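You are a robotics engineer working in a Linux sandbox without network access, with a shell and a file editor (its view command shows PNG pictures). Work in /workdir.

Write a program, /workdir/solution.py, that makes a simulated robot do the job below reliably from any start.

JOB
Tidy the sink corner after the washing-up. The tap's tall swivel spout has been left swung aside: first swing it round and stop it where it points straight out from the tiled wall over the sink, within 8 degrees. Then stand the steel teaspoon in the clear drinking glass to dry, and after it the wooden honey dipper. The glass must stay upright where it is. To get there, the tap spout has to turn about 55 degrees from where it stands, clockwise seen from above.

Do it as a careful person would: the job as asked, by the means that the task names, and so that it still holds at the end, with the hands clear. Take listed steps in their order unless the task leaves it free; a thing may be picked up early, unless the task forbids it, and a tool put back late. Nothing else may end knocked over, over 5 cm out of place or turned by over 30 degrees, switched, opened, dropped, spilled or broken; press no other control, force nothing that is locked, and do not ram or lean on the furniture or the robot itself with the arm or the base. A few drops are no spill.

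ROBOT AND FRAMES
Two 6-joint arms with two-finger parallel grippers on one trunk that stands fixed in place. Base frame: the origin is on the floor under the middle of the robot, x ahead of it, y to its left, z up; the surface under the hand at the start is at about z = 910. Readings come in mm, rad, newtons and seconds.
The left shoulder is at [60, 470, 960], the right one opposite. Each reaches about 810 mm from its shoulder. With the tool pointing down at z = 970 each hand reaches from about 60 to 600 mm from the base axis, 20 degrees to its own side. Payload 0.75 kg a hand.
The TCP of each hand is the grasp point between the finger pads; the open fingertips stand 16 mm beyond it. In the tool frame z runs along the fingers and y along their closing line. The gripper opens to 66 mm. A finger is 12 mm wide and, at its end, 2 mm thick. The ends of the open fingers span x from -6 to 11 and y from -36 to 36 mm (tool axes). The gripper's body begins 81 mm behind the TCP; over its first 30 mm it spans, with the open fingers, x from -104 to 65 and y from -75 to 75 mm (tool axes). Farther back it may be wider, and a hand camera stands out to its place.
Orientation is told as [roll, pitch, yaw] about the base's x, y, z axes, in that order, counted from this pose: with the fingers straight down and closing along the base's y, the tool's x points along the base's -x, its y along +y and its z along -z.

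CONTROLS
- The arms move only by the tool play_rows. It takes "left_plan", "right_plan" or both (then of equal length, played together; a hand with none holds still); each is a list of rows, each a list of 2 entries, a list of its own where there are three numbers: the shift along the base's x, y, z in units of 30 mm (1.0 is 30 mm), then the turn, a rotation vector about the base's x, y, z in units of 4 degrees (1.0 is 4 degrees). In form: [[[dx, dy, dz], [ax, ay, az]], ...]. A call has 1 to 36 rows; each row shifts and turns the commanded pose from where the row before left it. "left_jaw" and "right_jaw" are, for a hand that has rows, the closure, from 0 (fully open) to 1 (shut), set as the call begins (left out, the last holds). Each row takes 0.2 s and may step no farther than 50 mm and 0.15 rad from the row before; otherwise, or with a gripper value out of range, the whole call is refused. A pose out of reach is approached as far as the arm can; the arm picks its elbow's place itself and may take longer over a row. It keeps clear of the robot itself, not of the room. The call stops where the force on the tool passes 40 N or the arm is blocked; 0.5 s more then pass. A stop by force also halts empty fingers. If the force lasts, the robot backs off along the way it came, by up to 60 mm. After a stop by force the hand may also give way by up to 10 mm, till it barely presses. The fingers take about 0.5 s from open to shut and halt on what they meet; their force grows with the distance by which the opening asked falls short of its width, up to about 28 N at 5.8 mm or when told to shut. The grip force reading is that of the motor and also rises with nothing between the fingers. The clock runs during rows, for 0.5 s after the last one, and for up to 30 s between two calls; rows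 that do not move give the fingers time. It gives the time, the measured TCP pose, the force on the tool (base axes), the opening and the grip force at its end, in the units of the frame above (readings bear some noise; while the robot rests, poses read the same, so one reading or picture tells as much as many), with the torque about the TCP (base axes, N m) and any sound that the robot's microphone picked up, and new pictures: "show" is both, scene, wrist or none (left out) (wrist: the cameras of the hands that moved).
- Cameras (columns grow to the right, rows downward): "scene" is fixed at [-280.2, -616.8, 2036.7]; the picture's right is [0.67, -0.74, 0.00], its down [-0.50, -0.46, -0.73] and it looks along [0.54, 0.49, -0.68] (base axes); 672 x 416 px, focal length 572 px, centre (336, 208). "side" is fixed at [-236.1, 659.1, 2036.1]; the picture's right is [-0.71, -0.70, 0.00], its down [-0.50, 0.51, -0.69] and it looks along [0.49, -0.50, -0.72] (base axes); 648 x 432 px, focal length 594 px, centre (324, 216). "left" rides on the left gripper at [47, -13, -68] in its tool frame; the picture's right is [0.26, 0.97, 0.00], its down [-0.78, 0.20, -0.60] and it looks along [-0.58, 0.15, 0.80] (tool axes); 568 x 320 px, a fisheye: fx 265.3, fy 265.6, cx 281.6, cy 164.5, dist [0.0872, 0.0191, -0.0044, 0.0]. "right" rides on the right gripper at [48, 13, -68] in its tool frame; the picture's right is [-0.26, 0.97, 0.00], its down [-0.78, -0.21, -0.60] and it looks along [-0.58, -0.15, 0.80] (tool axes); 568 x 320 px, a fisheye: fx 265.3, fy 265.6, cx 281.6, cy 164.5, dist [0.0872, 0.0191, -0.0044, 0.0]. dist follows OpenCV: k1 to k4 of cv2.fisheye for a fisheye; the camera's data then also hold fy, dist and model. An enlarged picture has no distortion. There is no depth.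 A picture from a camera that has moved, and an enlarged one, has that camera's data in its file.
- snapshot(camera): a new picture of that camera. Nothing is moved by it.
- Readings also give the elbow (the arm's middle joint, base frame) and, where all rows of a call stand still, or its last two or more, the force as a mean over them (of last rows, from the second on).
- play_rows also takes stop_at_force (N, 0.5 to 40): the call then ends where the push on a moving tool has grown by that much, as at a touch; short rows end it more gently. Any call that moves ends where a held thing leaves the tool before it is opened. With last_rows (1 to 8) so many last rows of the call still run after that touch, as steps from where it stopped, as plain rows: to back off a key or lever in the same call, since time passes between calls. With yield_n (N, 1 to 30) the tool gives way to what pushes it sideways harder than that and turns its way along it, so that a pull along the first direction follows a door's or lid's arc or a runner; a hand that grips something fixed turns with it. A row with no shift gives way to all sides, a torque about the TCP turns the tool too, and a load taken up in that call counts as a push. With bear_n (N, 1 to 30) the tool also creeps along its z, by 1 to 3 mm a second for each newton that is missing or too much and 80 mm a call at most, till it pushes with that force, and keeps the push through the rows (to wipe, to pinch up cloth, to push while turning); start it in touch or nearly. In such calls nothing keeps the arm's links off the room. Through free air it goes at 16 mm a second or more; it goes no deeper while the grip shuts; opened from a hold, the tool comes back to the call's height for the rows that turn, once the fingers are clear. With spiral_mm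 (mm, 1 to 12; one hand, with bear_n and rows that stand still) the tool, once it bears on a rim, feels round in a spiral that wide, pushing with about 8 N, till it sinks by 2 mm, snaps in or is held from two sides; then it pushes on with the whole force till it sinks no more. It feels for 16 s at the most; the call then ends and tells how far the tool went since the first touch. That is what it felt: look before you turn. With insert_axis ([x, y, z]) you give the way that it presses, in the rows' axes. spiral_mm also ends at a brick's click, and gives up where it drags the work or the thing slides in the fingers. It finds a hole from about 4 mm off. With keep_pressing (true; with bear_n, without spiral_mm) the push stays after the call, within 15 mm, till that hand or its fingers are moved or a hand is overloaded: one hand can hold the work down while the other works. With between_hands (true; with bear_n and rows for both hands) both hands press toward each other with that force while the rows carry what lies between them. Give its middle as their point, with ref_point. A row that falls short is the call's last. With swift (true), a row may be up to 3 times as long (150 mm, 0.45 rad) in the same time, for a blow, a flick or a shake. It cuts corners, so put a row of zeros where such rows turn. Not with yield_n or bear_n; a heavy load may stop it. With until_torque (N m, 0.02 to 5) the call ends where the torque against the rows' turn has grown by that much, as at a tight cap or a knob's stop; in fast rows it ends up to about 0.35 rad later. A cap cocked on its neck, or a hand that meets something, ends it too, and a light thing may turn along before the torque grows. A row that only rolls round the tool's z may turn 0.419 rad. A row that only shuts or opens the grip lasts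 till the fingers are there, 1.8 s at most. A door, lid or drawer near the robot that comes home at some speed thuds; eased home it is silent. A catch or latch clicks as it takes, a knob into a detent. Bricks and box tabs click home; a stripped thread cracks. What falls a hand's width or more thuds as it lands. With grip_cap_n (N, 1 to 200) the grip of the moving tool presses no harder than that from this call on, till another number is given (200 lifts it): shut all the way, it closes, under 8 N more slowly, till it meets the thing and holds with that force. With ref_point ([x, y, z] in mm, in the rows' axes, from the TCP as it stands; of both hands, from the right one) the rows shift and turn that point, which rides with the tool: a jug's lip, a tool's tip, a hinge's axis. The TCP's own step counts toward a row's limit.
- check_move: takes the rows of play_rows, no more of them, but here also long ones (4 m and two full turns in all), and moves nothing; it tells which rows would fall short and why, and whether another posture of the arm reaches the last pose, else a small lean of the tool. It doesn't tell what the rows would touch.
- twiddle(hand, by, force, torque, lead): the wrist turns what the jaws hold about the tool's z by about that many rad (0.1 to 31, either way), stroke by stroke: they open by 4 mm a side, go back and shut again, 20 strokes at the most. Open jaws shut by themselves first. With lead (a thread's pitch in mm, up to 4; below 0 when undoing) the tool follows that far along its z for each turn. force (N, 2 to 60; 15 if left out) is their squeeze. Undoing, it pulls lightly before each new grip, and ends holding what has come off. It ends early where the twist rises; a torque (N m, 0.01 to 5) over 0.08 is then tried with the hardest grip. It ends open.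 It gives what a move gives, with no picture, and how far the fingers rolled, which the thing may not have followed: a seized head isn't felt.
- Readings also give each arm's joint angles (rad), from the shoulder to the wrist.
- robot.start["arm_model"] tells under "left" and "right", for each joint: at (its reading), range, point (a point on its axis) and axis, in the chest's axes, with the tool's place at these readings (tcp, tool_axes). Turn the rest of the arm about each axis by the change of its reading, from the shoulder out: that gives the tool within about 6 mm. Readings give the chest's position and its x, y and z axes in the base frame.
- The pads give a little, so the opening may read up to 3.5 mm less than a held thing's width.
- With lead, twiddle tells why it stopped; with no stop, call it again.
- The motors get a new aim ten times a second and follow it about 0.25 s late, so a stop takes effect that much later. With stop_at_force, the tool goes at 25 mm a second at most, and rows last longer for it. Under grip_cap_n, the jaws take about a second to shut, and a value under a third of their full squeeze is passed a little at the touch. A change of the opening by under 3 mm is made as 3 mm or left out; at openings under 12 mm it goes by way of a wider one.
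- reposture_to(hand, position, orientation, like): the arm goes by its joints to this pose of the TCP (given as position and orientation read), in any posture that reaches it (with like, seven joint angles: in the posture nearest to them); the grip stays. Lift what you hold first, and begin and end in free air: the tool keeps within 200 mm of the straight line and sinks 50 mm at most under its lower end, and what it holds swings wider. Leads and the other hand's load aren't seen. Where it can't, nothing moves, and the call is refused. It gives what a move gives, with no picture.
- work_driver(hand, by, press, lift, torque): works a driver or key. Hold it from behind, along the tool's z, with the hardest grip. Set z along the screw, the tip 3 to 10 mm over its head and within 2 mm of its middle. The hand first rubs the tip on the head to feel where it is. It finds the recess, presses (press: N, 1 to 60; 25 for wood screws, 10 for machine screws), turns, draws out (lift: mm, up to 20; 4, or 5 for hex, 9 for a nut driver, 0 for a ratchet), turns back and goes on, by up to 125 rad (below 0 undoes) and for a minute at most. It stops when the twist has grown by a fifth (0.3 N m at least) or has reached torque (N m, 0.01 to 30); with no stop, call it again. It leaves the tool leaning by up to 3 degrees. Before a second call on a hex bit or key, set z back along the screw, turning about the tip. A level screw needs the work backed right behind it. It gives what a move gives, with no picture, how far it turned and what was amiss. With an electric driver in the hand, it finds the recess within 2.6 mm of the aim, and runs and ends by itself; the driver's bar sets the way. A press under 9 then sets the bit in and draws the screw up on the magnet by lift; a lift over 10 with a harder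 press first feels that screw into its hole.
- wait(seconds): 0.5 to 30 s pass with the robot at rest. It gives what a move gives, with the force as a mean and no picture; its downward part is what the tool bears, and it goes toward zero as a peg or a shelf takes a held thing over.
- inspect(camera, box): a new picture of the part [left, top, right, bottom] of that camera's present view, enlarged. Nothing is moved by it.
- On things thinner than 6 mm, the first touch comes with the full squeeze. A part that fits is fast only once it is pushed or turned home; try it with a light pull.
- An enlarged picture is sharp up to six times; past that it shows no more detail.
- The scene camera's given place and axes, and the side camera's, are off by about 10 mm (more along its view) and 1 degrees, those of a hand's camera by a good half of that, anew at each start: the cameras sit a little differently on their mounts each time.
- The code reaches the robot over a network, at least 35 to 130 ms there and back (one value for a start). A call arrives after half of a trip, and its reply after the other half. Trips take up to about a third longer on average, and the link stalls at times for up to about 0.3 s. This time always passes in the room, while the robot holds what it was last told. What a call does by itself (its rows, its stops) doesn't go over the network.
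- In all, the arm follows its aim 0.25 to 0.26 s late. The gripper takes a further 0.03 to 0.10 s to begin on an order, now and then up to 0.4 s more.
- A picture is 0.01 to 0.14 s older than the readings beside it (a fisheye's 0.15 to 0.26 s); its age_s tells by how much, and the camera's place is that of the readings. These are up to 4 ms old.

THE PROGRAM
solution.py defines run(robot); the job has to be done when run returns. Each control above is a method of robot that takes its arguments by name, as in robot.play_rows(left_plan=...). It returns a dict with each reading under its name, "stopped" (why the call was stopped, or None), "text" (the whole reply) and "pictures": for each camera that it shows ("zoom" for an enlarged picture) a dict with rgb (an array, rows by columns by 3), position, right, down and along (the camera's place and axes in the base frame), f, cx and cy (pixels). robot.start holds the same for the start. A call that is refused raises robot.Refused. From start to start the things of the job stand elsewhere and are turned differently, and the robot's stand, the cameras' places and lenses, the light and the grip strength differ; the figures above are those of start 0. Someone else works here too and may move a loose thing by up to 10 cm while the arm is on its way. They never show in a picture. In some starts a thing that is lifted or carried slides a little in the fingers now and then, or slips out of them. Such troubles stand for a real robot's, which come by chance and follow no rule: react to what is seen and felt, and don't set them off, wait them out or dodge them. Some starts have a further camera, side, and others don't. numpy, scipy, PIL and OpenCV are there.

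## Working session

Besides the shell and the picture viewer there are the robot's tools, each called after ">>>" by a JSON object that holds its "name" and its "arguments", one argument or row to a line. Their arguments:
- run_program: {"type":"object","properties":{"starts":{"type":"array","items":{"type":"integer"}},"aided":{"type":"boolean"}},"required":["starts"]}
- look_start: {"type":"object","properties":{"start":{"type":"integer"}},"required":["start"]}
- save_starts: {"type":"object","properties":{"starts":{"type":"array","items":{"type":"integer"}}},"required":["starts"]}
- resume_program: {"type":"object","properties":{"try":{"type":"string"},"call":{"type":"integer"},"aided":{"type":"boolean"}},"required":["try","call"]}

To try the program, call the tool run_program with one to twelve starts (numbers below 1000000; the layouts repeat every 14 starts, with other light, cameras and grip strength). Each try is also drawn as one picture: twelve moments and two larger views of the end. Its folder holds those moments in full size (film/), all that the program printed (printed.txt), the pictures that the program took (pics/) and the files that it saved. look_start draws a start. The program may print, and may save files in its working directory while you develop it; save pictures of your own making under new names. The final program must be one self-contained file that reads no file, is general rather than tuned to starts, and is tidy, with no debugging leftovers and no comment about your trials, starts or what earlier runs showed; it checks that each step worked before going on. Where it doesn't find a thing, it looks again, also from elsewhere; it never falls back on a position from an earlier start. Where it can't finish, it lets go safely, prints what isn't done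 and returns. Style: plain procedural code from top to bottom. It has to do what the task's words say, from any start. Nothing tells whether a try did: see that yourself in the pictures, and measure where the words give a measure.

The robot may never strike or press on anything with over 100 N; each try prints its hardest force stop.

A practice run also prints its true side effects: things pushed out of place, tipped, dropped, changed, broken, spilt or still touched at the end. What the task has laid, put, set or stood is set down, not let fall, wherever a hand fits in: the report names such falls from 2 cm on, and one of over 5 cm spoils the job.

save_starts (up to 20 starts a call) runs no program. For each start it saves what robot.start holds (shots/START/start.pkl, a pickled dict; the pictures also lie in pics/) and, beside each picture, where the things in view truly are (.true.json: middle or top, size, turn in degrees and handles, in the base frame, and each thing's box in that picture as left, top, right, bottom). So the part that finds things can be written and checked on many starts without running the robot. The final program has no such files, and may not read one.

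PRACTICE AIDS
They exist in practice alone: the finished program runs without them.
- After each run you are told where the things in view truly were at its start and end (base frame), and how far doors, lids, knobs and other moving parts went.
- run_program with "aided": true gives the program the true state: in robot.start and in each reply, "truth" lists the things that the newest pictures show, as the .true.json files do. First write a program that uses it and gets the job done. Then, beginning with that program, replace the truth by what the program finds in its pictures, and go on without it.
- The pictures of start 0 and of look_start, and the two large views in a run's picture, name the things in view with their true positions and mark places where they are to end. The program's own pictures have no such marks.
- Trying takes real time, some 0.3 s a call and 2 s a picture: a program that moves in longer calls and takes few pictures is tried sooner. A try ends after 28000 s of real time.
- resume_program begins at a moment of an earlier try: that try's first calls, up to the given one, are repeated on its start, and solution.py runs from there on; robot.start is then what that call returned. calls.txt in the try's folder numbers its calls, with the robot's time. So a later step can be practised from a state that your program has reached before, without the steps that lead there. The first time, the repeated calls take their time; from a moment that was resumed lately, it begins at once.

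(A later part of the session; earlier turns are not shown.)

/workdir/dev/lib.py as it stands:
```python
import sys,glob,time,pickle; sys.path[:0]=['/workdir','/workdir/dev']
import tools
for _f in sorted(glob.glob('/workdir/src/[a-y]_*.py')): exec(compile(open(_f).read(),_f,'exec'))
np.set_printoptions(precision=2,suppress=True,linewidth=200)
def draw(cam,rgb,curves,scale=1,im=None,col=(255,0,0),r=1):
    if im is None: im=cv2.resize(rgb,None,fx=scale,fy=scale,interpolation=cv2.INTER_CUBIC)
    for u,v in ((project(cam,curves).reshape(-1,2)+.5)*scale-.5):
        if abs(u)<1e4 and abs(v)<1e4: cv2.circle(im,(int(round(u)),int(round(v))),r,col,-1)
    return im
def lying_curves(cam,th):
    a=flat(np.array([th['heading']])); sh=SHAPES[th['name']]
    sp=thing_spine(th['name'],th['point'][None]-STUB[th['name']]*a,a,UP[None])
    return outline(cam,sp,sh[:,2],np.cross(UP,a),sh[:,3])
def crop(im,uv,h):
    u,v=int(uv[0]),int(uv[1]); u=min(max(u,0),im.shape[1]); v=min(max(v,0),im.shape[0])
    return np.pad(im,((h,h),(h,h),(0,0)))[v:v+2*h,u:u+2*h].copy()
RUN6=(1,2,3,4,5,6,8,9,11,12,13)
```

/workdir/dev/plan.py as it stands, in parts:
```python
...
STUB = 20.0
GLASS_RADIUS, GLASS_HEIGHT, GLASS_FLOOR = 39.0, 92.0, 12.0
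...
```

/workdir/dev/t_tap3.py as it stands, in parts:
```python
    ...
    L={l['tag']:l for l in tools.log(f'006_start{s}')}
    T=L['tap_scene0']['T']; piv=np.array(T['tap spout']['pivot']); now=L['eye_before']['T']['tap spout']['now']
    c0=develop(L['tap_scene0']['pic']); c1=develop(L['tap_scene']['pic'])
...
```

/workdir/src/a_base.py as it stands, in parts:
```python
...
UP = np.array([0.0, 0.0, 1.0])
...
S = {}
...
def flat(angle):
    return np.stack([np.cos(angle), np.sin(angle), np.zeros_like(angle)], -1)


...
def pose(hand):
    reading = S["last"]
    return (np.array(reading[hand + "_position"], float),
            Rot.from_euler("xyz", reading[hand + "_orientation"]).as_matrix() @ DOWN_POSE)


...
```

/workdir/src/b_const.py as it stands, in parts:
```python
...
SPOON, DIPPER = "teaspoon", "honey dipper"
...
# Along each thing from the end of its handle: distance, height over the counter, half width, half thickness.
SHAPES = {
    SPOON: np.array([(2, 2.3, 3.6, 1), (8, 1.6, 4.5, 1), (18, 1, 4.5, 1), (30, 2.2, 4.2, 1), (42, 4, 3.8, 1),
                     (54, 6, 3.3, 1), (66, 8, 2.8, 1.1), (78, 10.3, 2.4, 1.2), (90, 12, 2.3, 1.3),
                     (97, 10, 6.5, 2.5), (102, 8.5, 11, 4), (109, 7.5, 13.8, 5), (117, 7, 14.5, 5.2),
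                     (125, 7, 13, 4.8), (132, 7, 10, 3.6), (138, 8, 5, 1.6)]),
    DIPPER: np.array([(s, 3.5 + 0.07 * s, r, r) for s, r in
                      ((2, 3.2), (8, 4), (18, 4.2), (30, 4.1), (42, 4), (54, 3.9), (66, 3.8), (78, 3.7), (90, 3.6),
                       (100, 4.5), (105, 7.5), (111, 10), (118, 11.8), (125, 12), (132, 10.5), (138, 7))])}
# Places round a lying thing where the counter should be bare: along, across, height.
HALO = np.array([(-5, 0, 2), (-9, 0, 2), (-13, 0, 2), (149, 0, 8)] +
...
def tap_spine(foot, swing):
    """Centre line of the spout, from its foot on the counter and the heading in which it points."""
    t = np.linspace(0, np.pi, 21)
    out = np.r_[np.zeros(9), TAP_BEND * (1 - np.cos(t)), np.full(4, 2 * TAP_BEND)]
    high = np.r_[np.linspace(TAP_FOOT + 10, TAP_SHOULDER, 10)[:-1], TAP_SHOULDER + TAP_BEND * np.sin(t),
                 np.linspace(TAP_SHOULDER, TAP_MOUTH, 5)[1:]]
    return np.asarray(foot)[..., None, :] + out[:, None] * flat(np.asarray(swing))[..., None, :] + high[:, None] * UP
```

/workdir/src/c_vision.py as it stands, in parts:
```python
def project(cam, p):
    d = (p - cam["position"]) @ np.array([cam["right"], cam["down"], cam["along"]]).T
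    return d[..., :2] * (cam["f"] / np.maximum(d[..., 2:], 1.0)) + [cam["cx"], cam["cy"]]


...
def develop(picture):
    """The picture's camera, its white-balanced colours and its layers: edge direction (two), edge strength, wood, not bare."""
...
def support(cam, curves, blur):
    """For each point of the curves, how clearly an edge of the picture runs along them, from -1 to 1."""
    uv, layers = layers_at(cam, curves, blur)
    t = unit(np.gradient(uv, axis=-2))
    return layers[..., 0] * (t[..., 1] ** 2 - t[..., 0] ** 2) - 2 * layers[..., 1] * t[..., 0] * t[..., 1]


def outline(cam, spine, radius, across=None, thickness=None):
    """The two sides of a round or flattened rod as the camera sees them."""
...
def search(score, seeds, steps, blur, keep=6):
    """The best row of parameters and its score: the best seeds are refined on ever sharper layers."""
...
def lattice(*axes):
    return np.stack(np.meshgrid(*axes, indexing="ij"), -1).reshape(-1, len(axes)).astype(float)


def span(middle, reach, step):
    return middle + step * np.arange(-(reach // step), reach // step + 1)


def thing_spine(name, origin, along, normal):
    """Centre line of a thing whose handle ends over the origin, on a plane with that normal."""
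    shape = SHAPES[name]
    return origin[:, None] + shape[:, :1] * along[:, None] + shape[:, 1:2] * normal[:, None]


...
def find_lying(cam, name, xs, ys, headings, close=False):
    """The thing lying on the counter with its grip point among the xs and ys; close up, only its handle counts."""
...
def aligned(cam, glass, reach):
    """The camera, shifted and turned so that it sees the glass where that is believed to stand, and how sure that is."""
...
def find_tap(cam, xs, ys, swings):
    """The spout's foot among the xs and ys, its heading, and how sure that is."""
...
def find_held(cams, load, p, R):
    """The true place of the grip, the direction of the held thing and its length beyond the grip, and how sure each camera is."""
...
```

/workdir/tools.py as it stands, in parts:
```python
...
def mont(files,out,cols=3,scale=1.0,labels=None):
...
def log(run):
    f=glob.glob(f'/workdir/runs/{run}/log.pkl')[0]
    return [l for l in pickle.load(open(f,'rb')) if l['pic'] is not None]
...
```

View /workdir/pics/m.png

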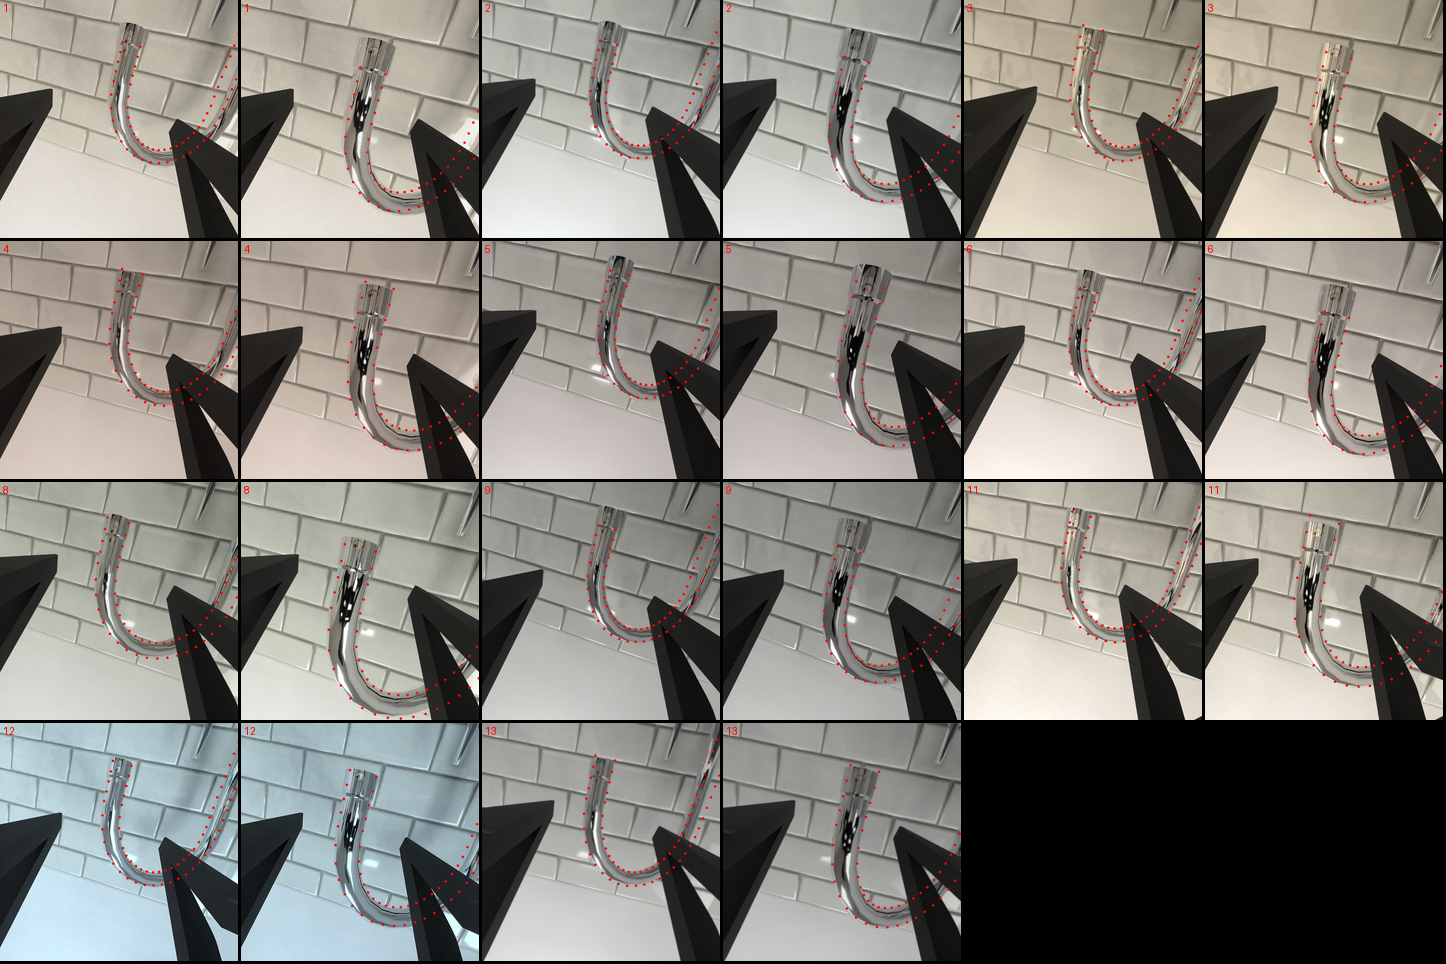

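```bash
cd /workdir && cat >> dev/lib.py <<'E'
def held_curves(cam,name,h):
    sh=SHAPES[name]; o=h['grip']-h['stub']*h['along']-np.interp(h['stub'],*sh[:,:2].T)*h['normal']
    sp=thing_spine(name,o[None],h['along'][None],h['normal'][None])
    return outline(cam,sp,sh[:,2],np.cross(h['normal'],h['along'])[None],sh[:,3]),o
def ring(g): return g+92*UP+GLASS_RADIUS*flat(np.linspace(0,6.28,30))
def fingers(h,load,R):
    depth=np.linspace(2,42,6)[:,None]
    return h['grip']-R@load['grip']+np.array([np.hstack([sx*(5.3+0.29*depth),sy*(5.5+0.16*depth),16-depth]) for sx in(-1,1) for sy in(-1,1)])@R.T
E
cat > dev/t_held.py <<'E'
exec(open('/workdir/dev/lib.py').read())
ims=[];lab=[]
rng=np.random.default_rng(0)
for s in (1,3,4,5,6,11,12,13):
    L=tools.log(f'006_start{s}')
    for i,l in enumerate(L):
        if l['tag'] not in('eye_over','eye_low_z'): continue
        n=l['load']['name']; T=l['T'][n]
        if s==6 and n==SPOON: continue
        t,sd=l['load']['tilt'],l['load']['side']; normal=np.array([sd*np.sin(t),0,-np.cos(t)])
        load=dict(name=n,along=np.array([sd*np.cos(t),0,np.sin(t)]),normal=normal,stub=20.,grip=np.array([0,0,16])+(np.interp(20,*SHAPES[n][:,:2].T)-5.3*abs(np.sin(t)))*normal)
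        S['last']=l['last']; p,R=pose(l['hand']); g=np.array(l['T']['tumbler']['centre']); g[2]=910
        err=np.r_[rng.uniform(-15,15,2),0]
        pics=[l['pic']]+([L[i+1]['pic']] if l['tag']=='eye_over' else [])
        t0=time.time()
        A=[aligned(develop(x),g+err,64) for x in pics]; cams=[a[0] for a in A]; t1=time.time()
        h=find_held(cams,load,p,R); t2=time.time()
        cen=lambda h:held_curves(cams[0],n,h)[1]+70*h['along']+(7 if n==SPOON else 12)*h['normal']-err-T['centre']
        h1=find_held(cams[:1],load,p,R) if len(cams)>1 else h
        print(s,n[:3],l['tag'][4:7],'glass',np.array([a[2] for a in A]),'err',cen(h).round(),'stub',round(h['stub']),h['sure'],'| one',cen(h1).round(),'t %.1f %.1f'%(t1-t0,t2-t1))
        if l['tag']=='eye_over':
          for c,x in zip(cams,pics):
            im=draw(c,x['rgb'],held_curves(c,n,h)[0]); im=draw(c,None,ring(g+err),im=im,col=(0,200,0)); im=draw(c,None,fingers(h,load,R),im=im,col=(0,255,255))
            ims.append(crop(im,project(c,g+err+160*UP),130)); lab.append(s)
tools.mont(ims,'pics/m.png',6,1,lab)
E
python dev/t_held.py
```

```text
1 tea ove glass [0.77 0.77] err [-2. -2.  1.] stub 20 [0.59 0.3 ] | one [10. 14. -3.] t 0.4 1.0
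1 tea low glass [0.77] err [10. 16. -9.] stub 17 [0.67] | one [10. 16. -9.] t 0.2 0.5
1 hon ove glass [0.77 0.48] err [-0. -1.  1.] stub 21 [0.79 0.77] | one [  0. -15.  -2.] t 0.4 0.8
1 hon low glass [0.69] err [-1. -4. -3.] stub 17 [0.74] | one [-1. -4. -3.] t 0.2 0.4
3 tea ove glass [0.81 0.8 ] err [ 3. -2.  4.] stub 19 [0.74 0.54] | one [  8. -16.   5.] t 0.4 0.8
3 tea low glass [0.78] err [-2.  5.  4.] stub 18 [0.63] | one [-2.  5.  4.] t 0.2 0.4
3 hon ove glass [0.76 0.74] err [ 1. -5. -2.] stub 20 [0.77 0.76] | one [ 1. -6. -3.] t 0.4 1.0
3 hon low glass [0.72] err [-1. -2.  1.] stub 22 [0.65] | one [-1. -2.  1.] t 0.3 0.6
4 tea ove glass [0.81 0.42] err [-3.  2.  1.] stub 18 [0.68 0.33] | one [4. 0. 4.] t 0.4 1.3
4 tea low glass [0.83] err [ 7. -6. -6.] stub 14 [0.69] | one [ 7. -6. -6.] t 0.2 0.6
4 hon ove glass [0.74 0.3 ] err [10. -7. -3.] stub 19 [0.83 0.01] | one [ 9. -7. -2.] t 0.4 1.0
4 hon low glass [0.72] err [ 3. -4. -5.] stub 17 [0.81] | one [ 3. -4. -5.] t 0.2 0.5
5 tea ove glass [0.75 0.76] err [ 1. -2.  5.] stub 24 [0.61 0.53] | one [ 19. -10.   3.] t 0.4 1.2
5 tea low glass [0.8] err [ 28. -15. -14.] stub 11 [0.67] | one [ 28. -15. -14.] t 0.3 0.6
5 hon ove glass [0.73 0.79] err [1. 0. 4.] stub 16 [0.83 0.74] | one [ 3. -1.  4.] t 0.5 1.2
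5 hon low glass [0.68] err [11. -6. -4.] stub 16 [0.6] | one [11. -6. -4.] t 0.3 0.6
6 hon ove glass [0.78 0.88] err [2. 2. 3.] stub 30 [0.78 0.7 ] | one [21. -8. -2.] t 0.5 1.2
6 hon low glass [0.74] err [ 7. -5. -2.] stub 21 [0.79] | one [ 7. -5. -2.] t 0.2 0.4
11 tea ove glass [0.78 0.78] err [ 3. -2. -0.] stub 22 [0.63 0.4 ] | one [ 11. -13.  -3.] t 0.3 0.8
11 tea low glass [0.77] err [-4.  1. -1.] stub 17 [0.64] | one [-4.  1. -1.] t 0.2 0.4
12 tea ove glass [0.74 0.8 ] err [-1. -1. -0.] stub 12 [0.75 0.44] | one [-10.  19.   5.] t 0.4 1.3
12 tea low glass [0.76] err [-8. 15.  5.] stub 16 [0.67] | one [-8. 15.  5.] t 0.3 0.7
13 tea ove glass [0.57 0.4 ] err [ 69. -34. -16.] stub 21 [0.53 0.26] | one [ 57. -57. -18.] t 0.5 1.3
13 tea low glass [0.51] err [ 18. -35.  20.] stub 20 [0.43] | one [ 18. -35.  20.] t 0.3 0.6
13 hon ove glass [0.61 0.71] err [-5. -5.  3.] stub 25 [0.8  0.44] | one [-4. -8.  1.] t 0.6 1.1
13 hon low glass [0.62] err [  5. -28. -13.] stub 20 [0.81] | one [  5. -28. -13.] t 0.3 0.6
```

View /workdir/pics/m.png

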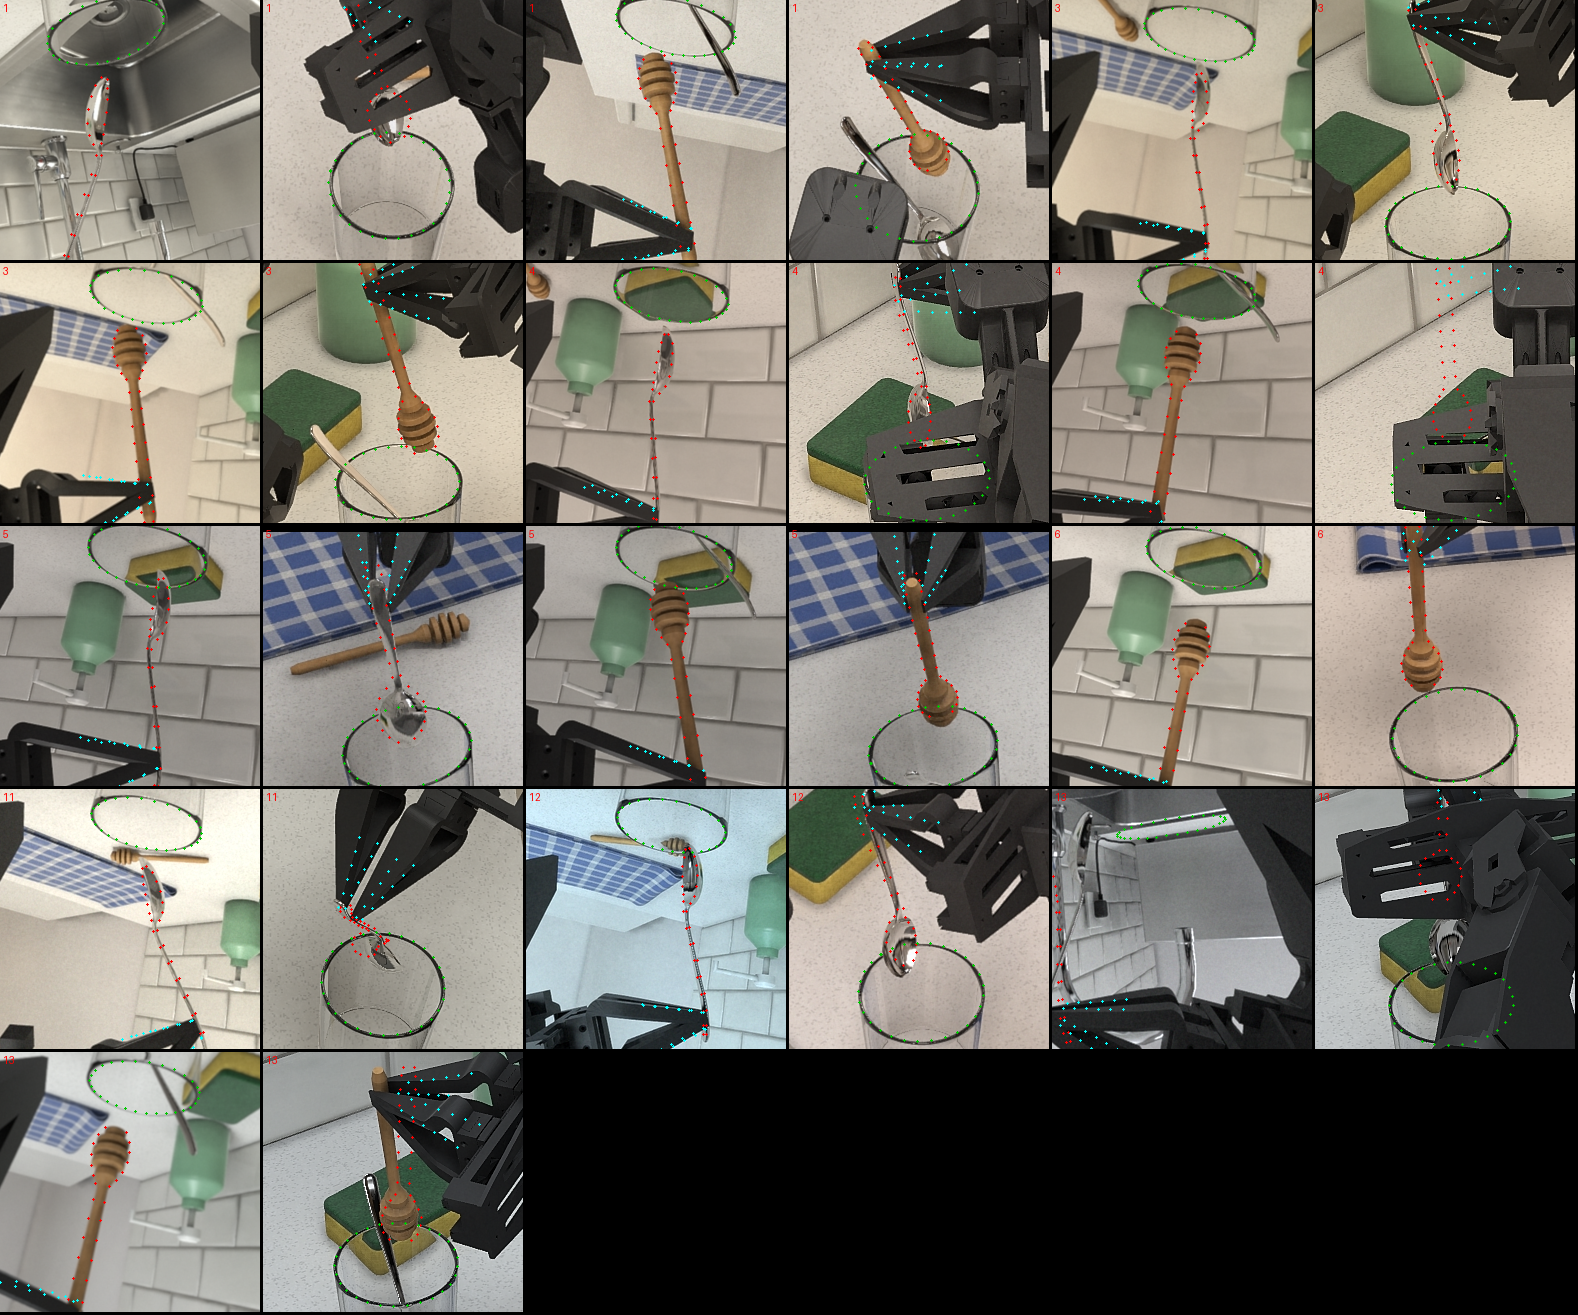

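```bash
cd /workdir && cat > dev/t_shape.py <<'E'
exec(open('/workdir/dev/lib.py').read())
ims=[];lab=[]
for s,k in ((11,0),(8,0),(9,0),(11,1),(3,1)):
    l=[l for l in tools.log(f'006_start{s}') if l['tag']=='look'][k]
    n=l['th']['name']; cam=develop(l['pic']); T=l['T'][n]; h=np.radians(T['yaw']); c=np.array(T['centre'])-(70-STUB[n])*flat(h)
    th=find_lying(cam,n,span(c[0],30,6),span(c[1],30,6),span(h,.2,.1))
    a=flat(th['heading']); b=np.cross(UP,a); sc=8
    ss,ww=np.meshgrid(np.arange(-15,160,1/sc),np.arange(-20,20,1/sc))
    z=np.interp(ss,SHAPES[n][:,0],SHAPES[n][:,1]+(4*(SHAPES[n][:,0]>96) if n==SPOON else 0))
    P=th['point']+(ss-STUB[n])[...,None]*a+ww[...,None]*b+z[...,None]*UP
    im=cv2.remap(l['pic']['rgb'],project(cam,P).astype(np.float32),None,cv2.INTER_CUBIC)
    for r in SHAPES[n]:
        for sg in(-1,1): cv2.circle(im,(int((r[0]+15)*sc),int((20+sg*r[2])*sc)),2,(255,0,0),-1)
    for x in range(0,141,10): cv2.line(im,((x+15)*sc,0),((x+15)*sc,8),(0,0,255),1)
    ims.append(im)
tools.mont(ims,'pics/m.png',1,0.8)
E
python dev/t_shape.py
```

```text
(no output)
```

View /workdir/pics/m.png

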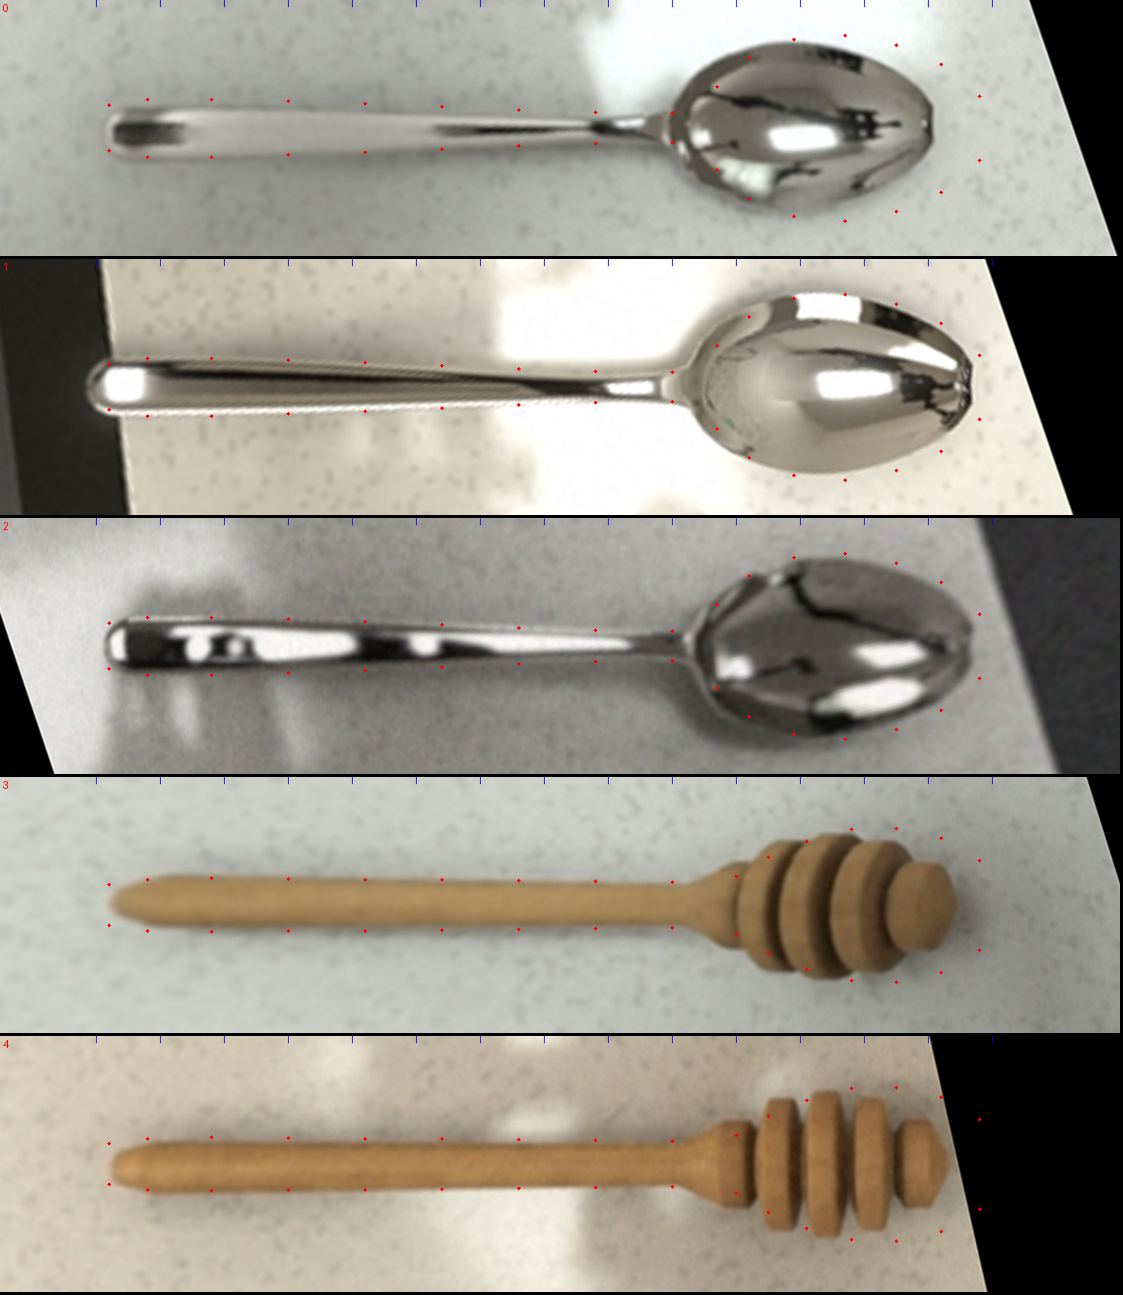

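```bash
cd /workdir && python - <<'E'
s=open('src/b_const.py').read()
a=s.index('SHAPES = {'); b=s.index('# Places round')
s=s[:a]+'''SHAPES = {
    SPOON: np.array([(3, 2.3, 3.5, 1), (9, 1.6, 4.2, 1), (18, 1, 4.3, 1), (30, 2.2, 4.2, 1), (42, 4, 3.8, 1),
                     (54, 6, 3.2, 1), (66, 8, 2.6, 1.1), (78, 10.3, 2.1, 1.2), (91, 12, 2, 1.3),
                     (97, 10, 6.5, 2.5), (102, 8.5, 10.8, 4), (109, 7.5, 13.4, 4.8), (116, 7, 14.1, 5),
                     (124, 7, 13, 4.6), (131, 7.3, 10.3, 3.5), (138, 8, 5, 1.6)]),
    DIPPER: np.array([(s, 3.6 + 0.07 * s, r, r) for s, r in
                      ((3, 3), (9, 4), (18, 4.1), (30, 4.1), (42, 4), (54, 3.9), (66, 3.8), (78, 3.7), (91, 3.6),
                       (98, 5.2), (104.5, 7.3), (111.5, 11), (119, 12), (126.5, 11), (134.5, 7.3), (138.5, 4))])}
'''+s[b:]
open('src/b_const.py','w').write(s)
E
cat > dev/t_tap4.py <<'E'
exec(open('/workdir/dev/lib.py').read())
ims=[];lab=[];out=[]
for s in RUN6:
    L={l['tag']:l for l in tools.log(f'006_start{s}')}
    T=L['tap_scene0']['T']; piv=np.array(T['tap spout']['pivot']); now=L['eye_before']['T']['tap spout']['now']
    C=[develop(L[t]['pic']) for t in('tap_scene0','tap_scene')]; sw=np.radians([235,180+now])
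    f0,s0,v0=find_tap(C[0],span(piv[0],70,5),span(piv[1],70,5),[np.radians(235)])
    def spine(rows,swing):
        t=np.linspace(0,np.pi,21); b=rows[:,2:3]; sh=rows[:,3:4]; m=rows[:,4:5]; o=np.ones((len(rows),1))
        out=np.hstack([0*o*np.zeros(9),b*(1-np.cos(t)),2*b*np.ones(4)])
        high=np.hstack([105+(sh-105)*np.linspace(0,1,10)[:-1],sh+b*np.sin(t),sh+(m-sh)*np.linspace(0,1,5)[1:]])
        return np.c_[rows[:,:2],910*o][:,None]+out[...,None]*flat(swing)+high[...,None]*UP
    def score(rows,blur): return sum(support(c,outline(c,spine(rows,w),rows[:,5:6]),blur).mean((1,2)) for c,w in zip(C,sw))
    row,v=search(score,lattice(span(f0[0],12,3),span(f0[1],12,3),[95],span(255,10,5),[213],[10]),[3,3,2,4,0.01,0.7],2.5,keep=2)
    print(s,row[2:],round(v,2),L['tap_scene']['pic']['position'].round())
    if s in(5,11,12):
      for c,w,t in zip(C,sw,('tap_scene0','tap_scene')): ims.append(draw(c,L[t]['pic']['rgb'],outline(c,tap_spine(f0,w),10)))
tools.mont(ims,'pics/m.png',2,0.9)
E
python dev/t_tap4.py
```

```text
1 [ 95.7  238.8  213.     9.44] 1.27 [ 295.  533. 1890.]
2 [ 95.2  258.8  213.    10.61] 1.37 [ 265.  710. 1718.]
3 [ 95.   239.8  213.01   8.09] 1.31 [-258.  830. 1834.]
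4 [ 96.38 251.96 213.02   9.31] 1.33 [-247.  762. 1904.]
5 [100.2  245.72 213.01   8.29] 1.1 [ 696.  736. 1623.]
6 [ 97.6  247.   213.03  11.22] 1.55 [ 511.  694. 1742.]
8 [ 96.74 240.6  212.99   8.6 ] 1.42 [ 348.  655. 1796.]
9 [ 93.18 250.4  213.     8.71] 1.31 [  83.  524. 1838.]
11 [ 93.26 239.4  213.01   9.04] 1.38 [ 461.  587. 1862.]
12 [ 95.76 240.68 213.02   8.21] 1.27 [   6.  438. 1852.]
13 [ 93.76 245.88 213.01   8.58] 1.33 [-179.  439. 1769.]
```

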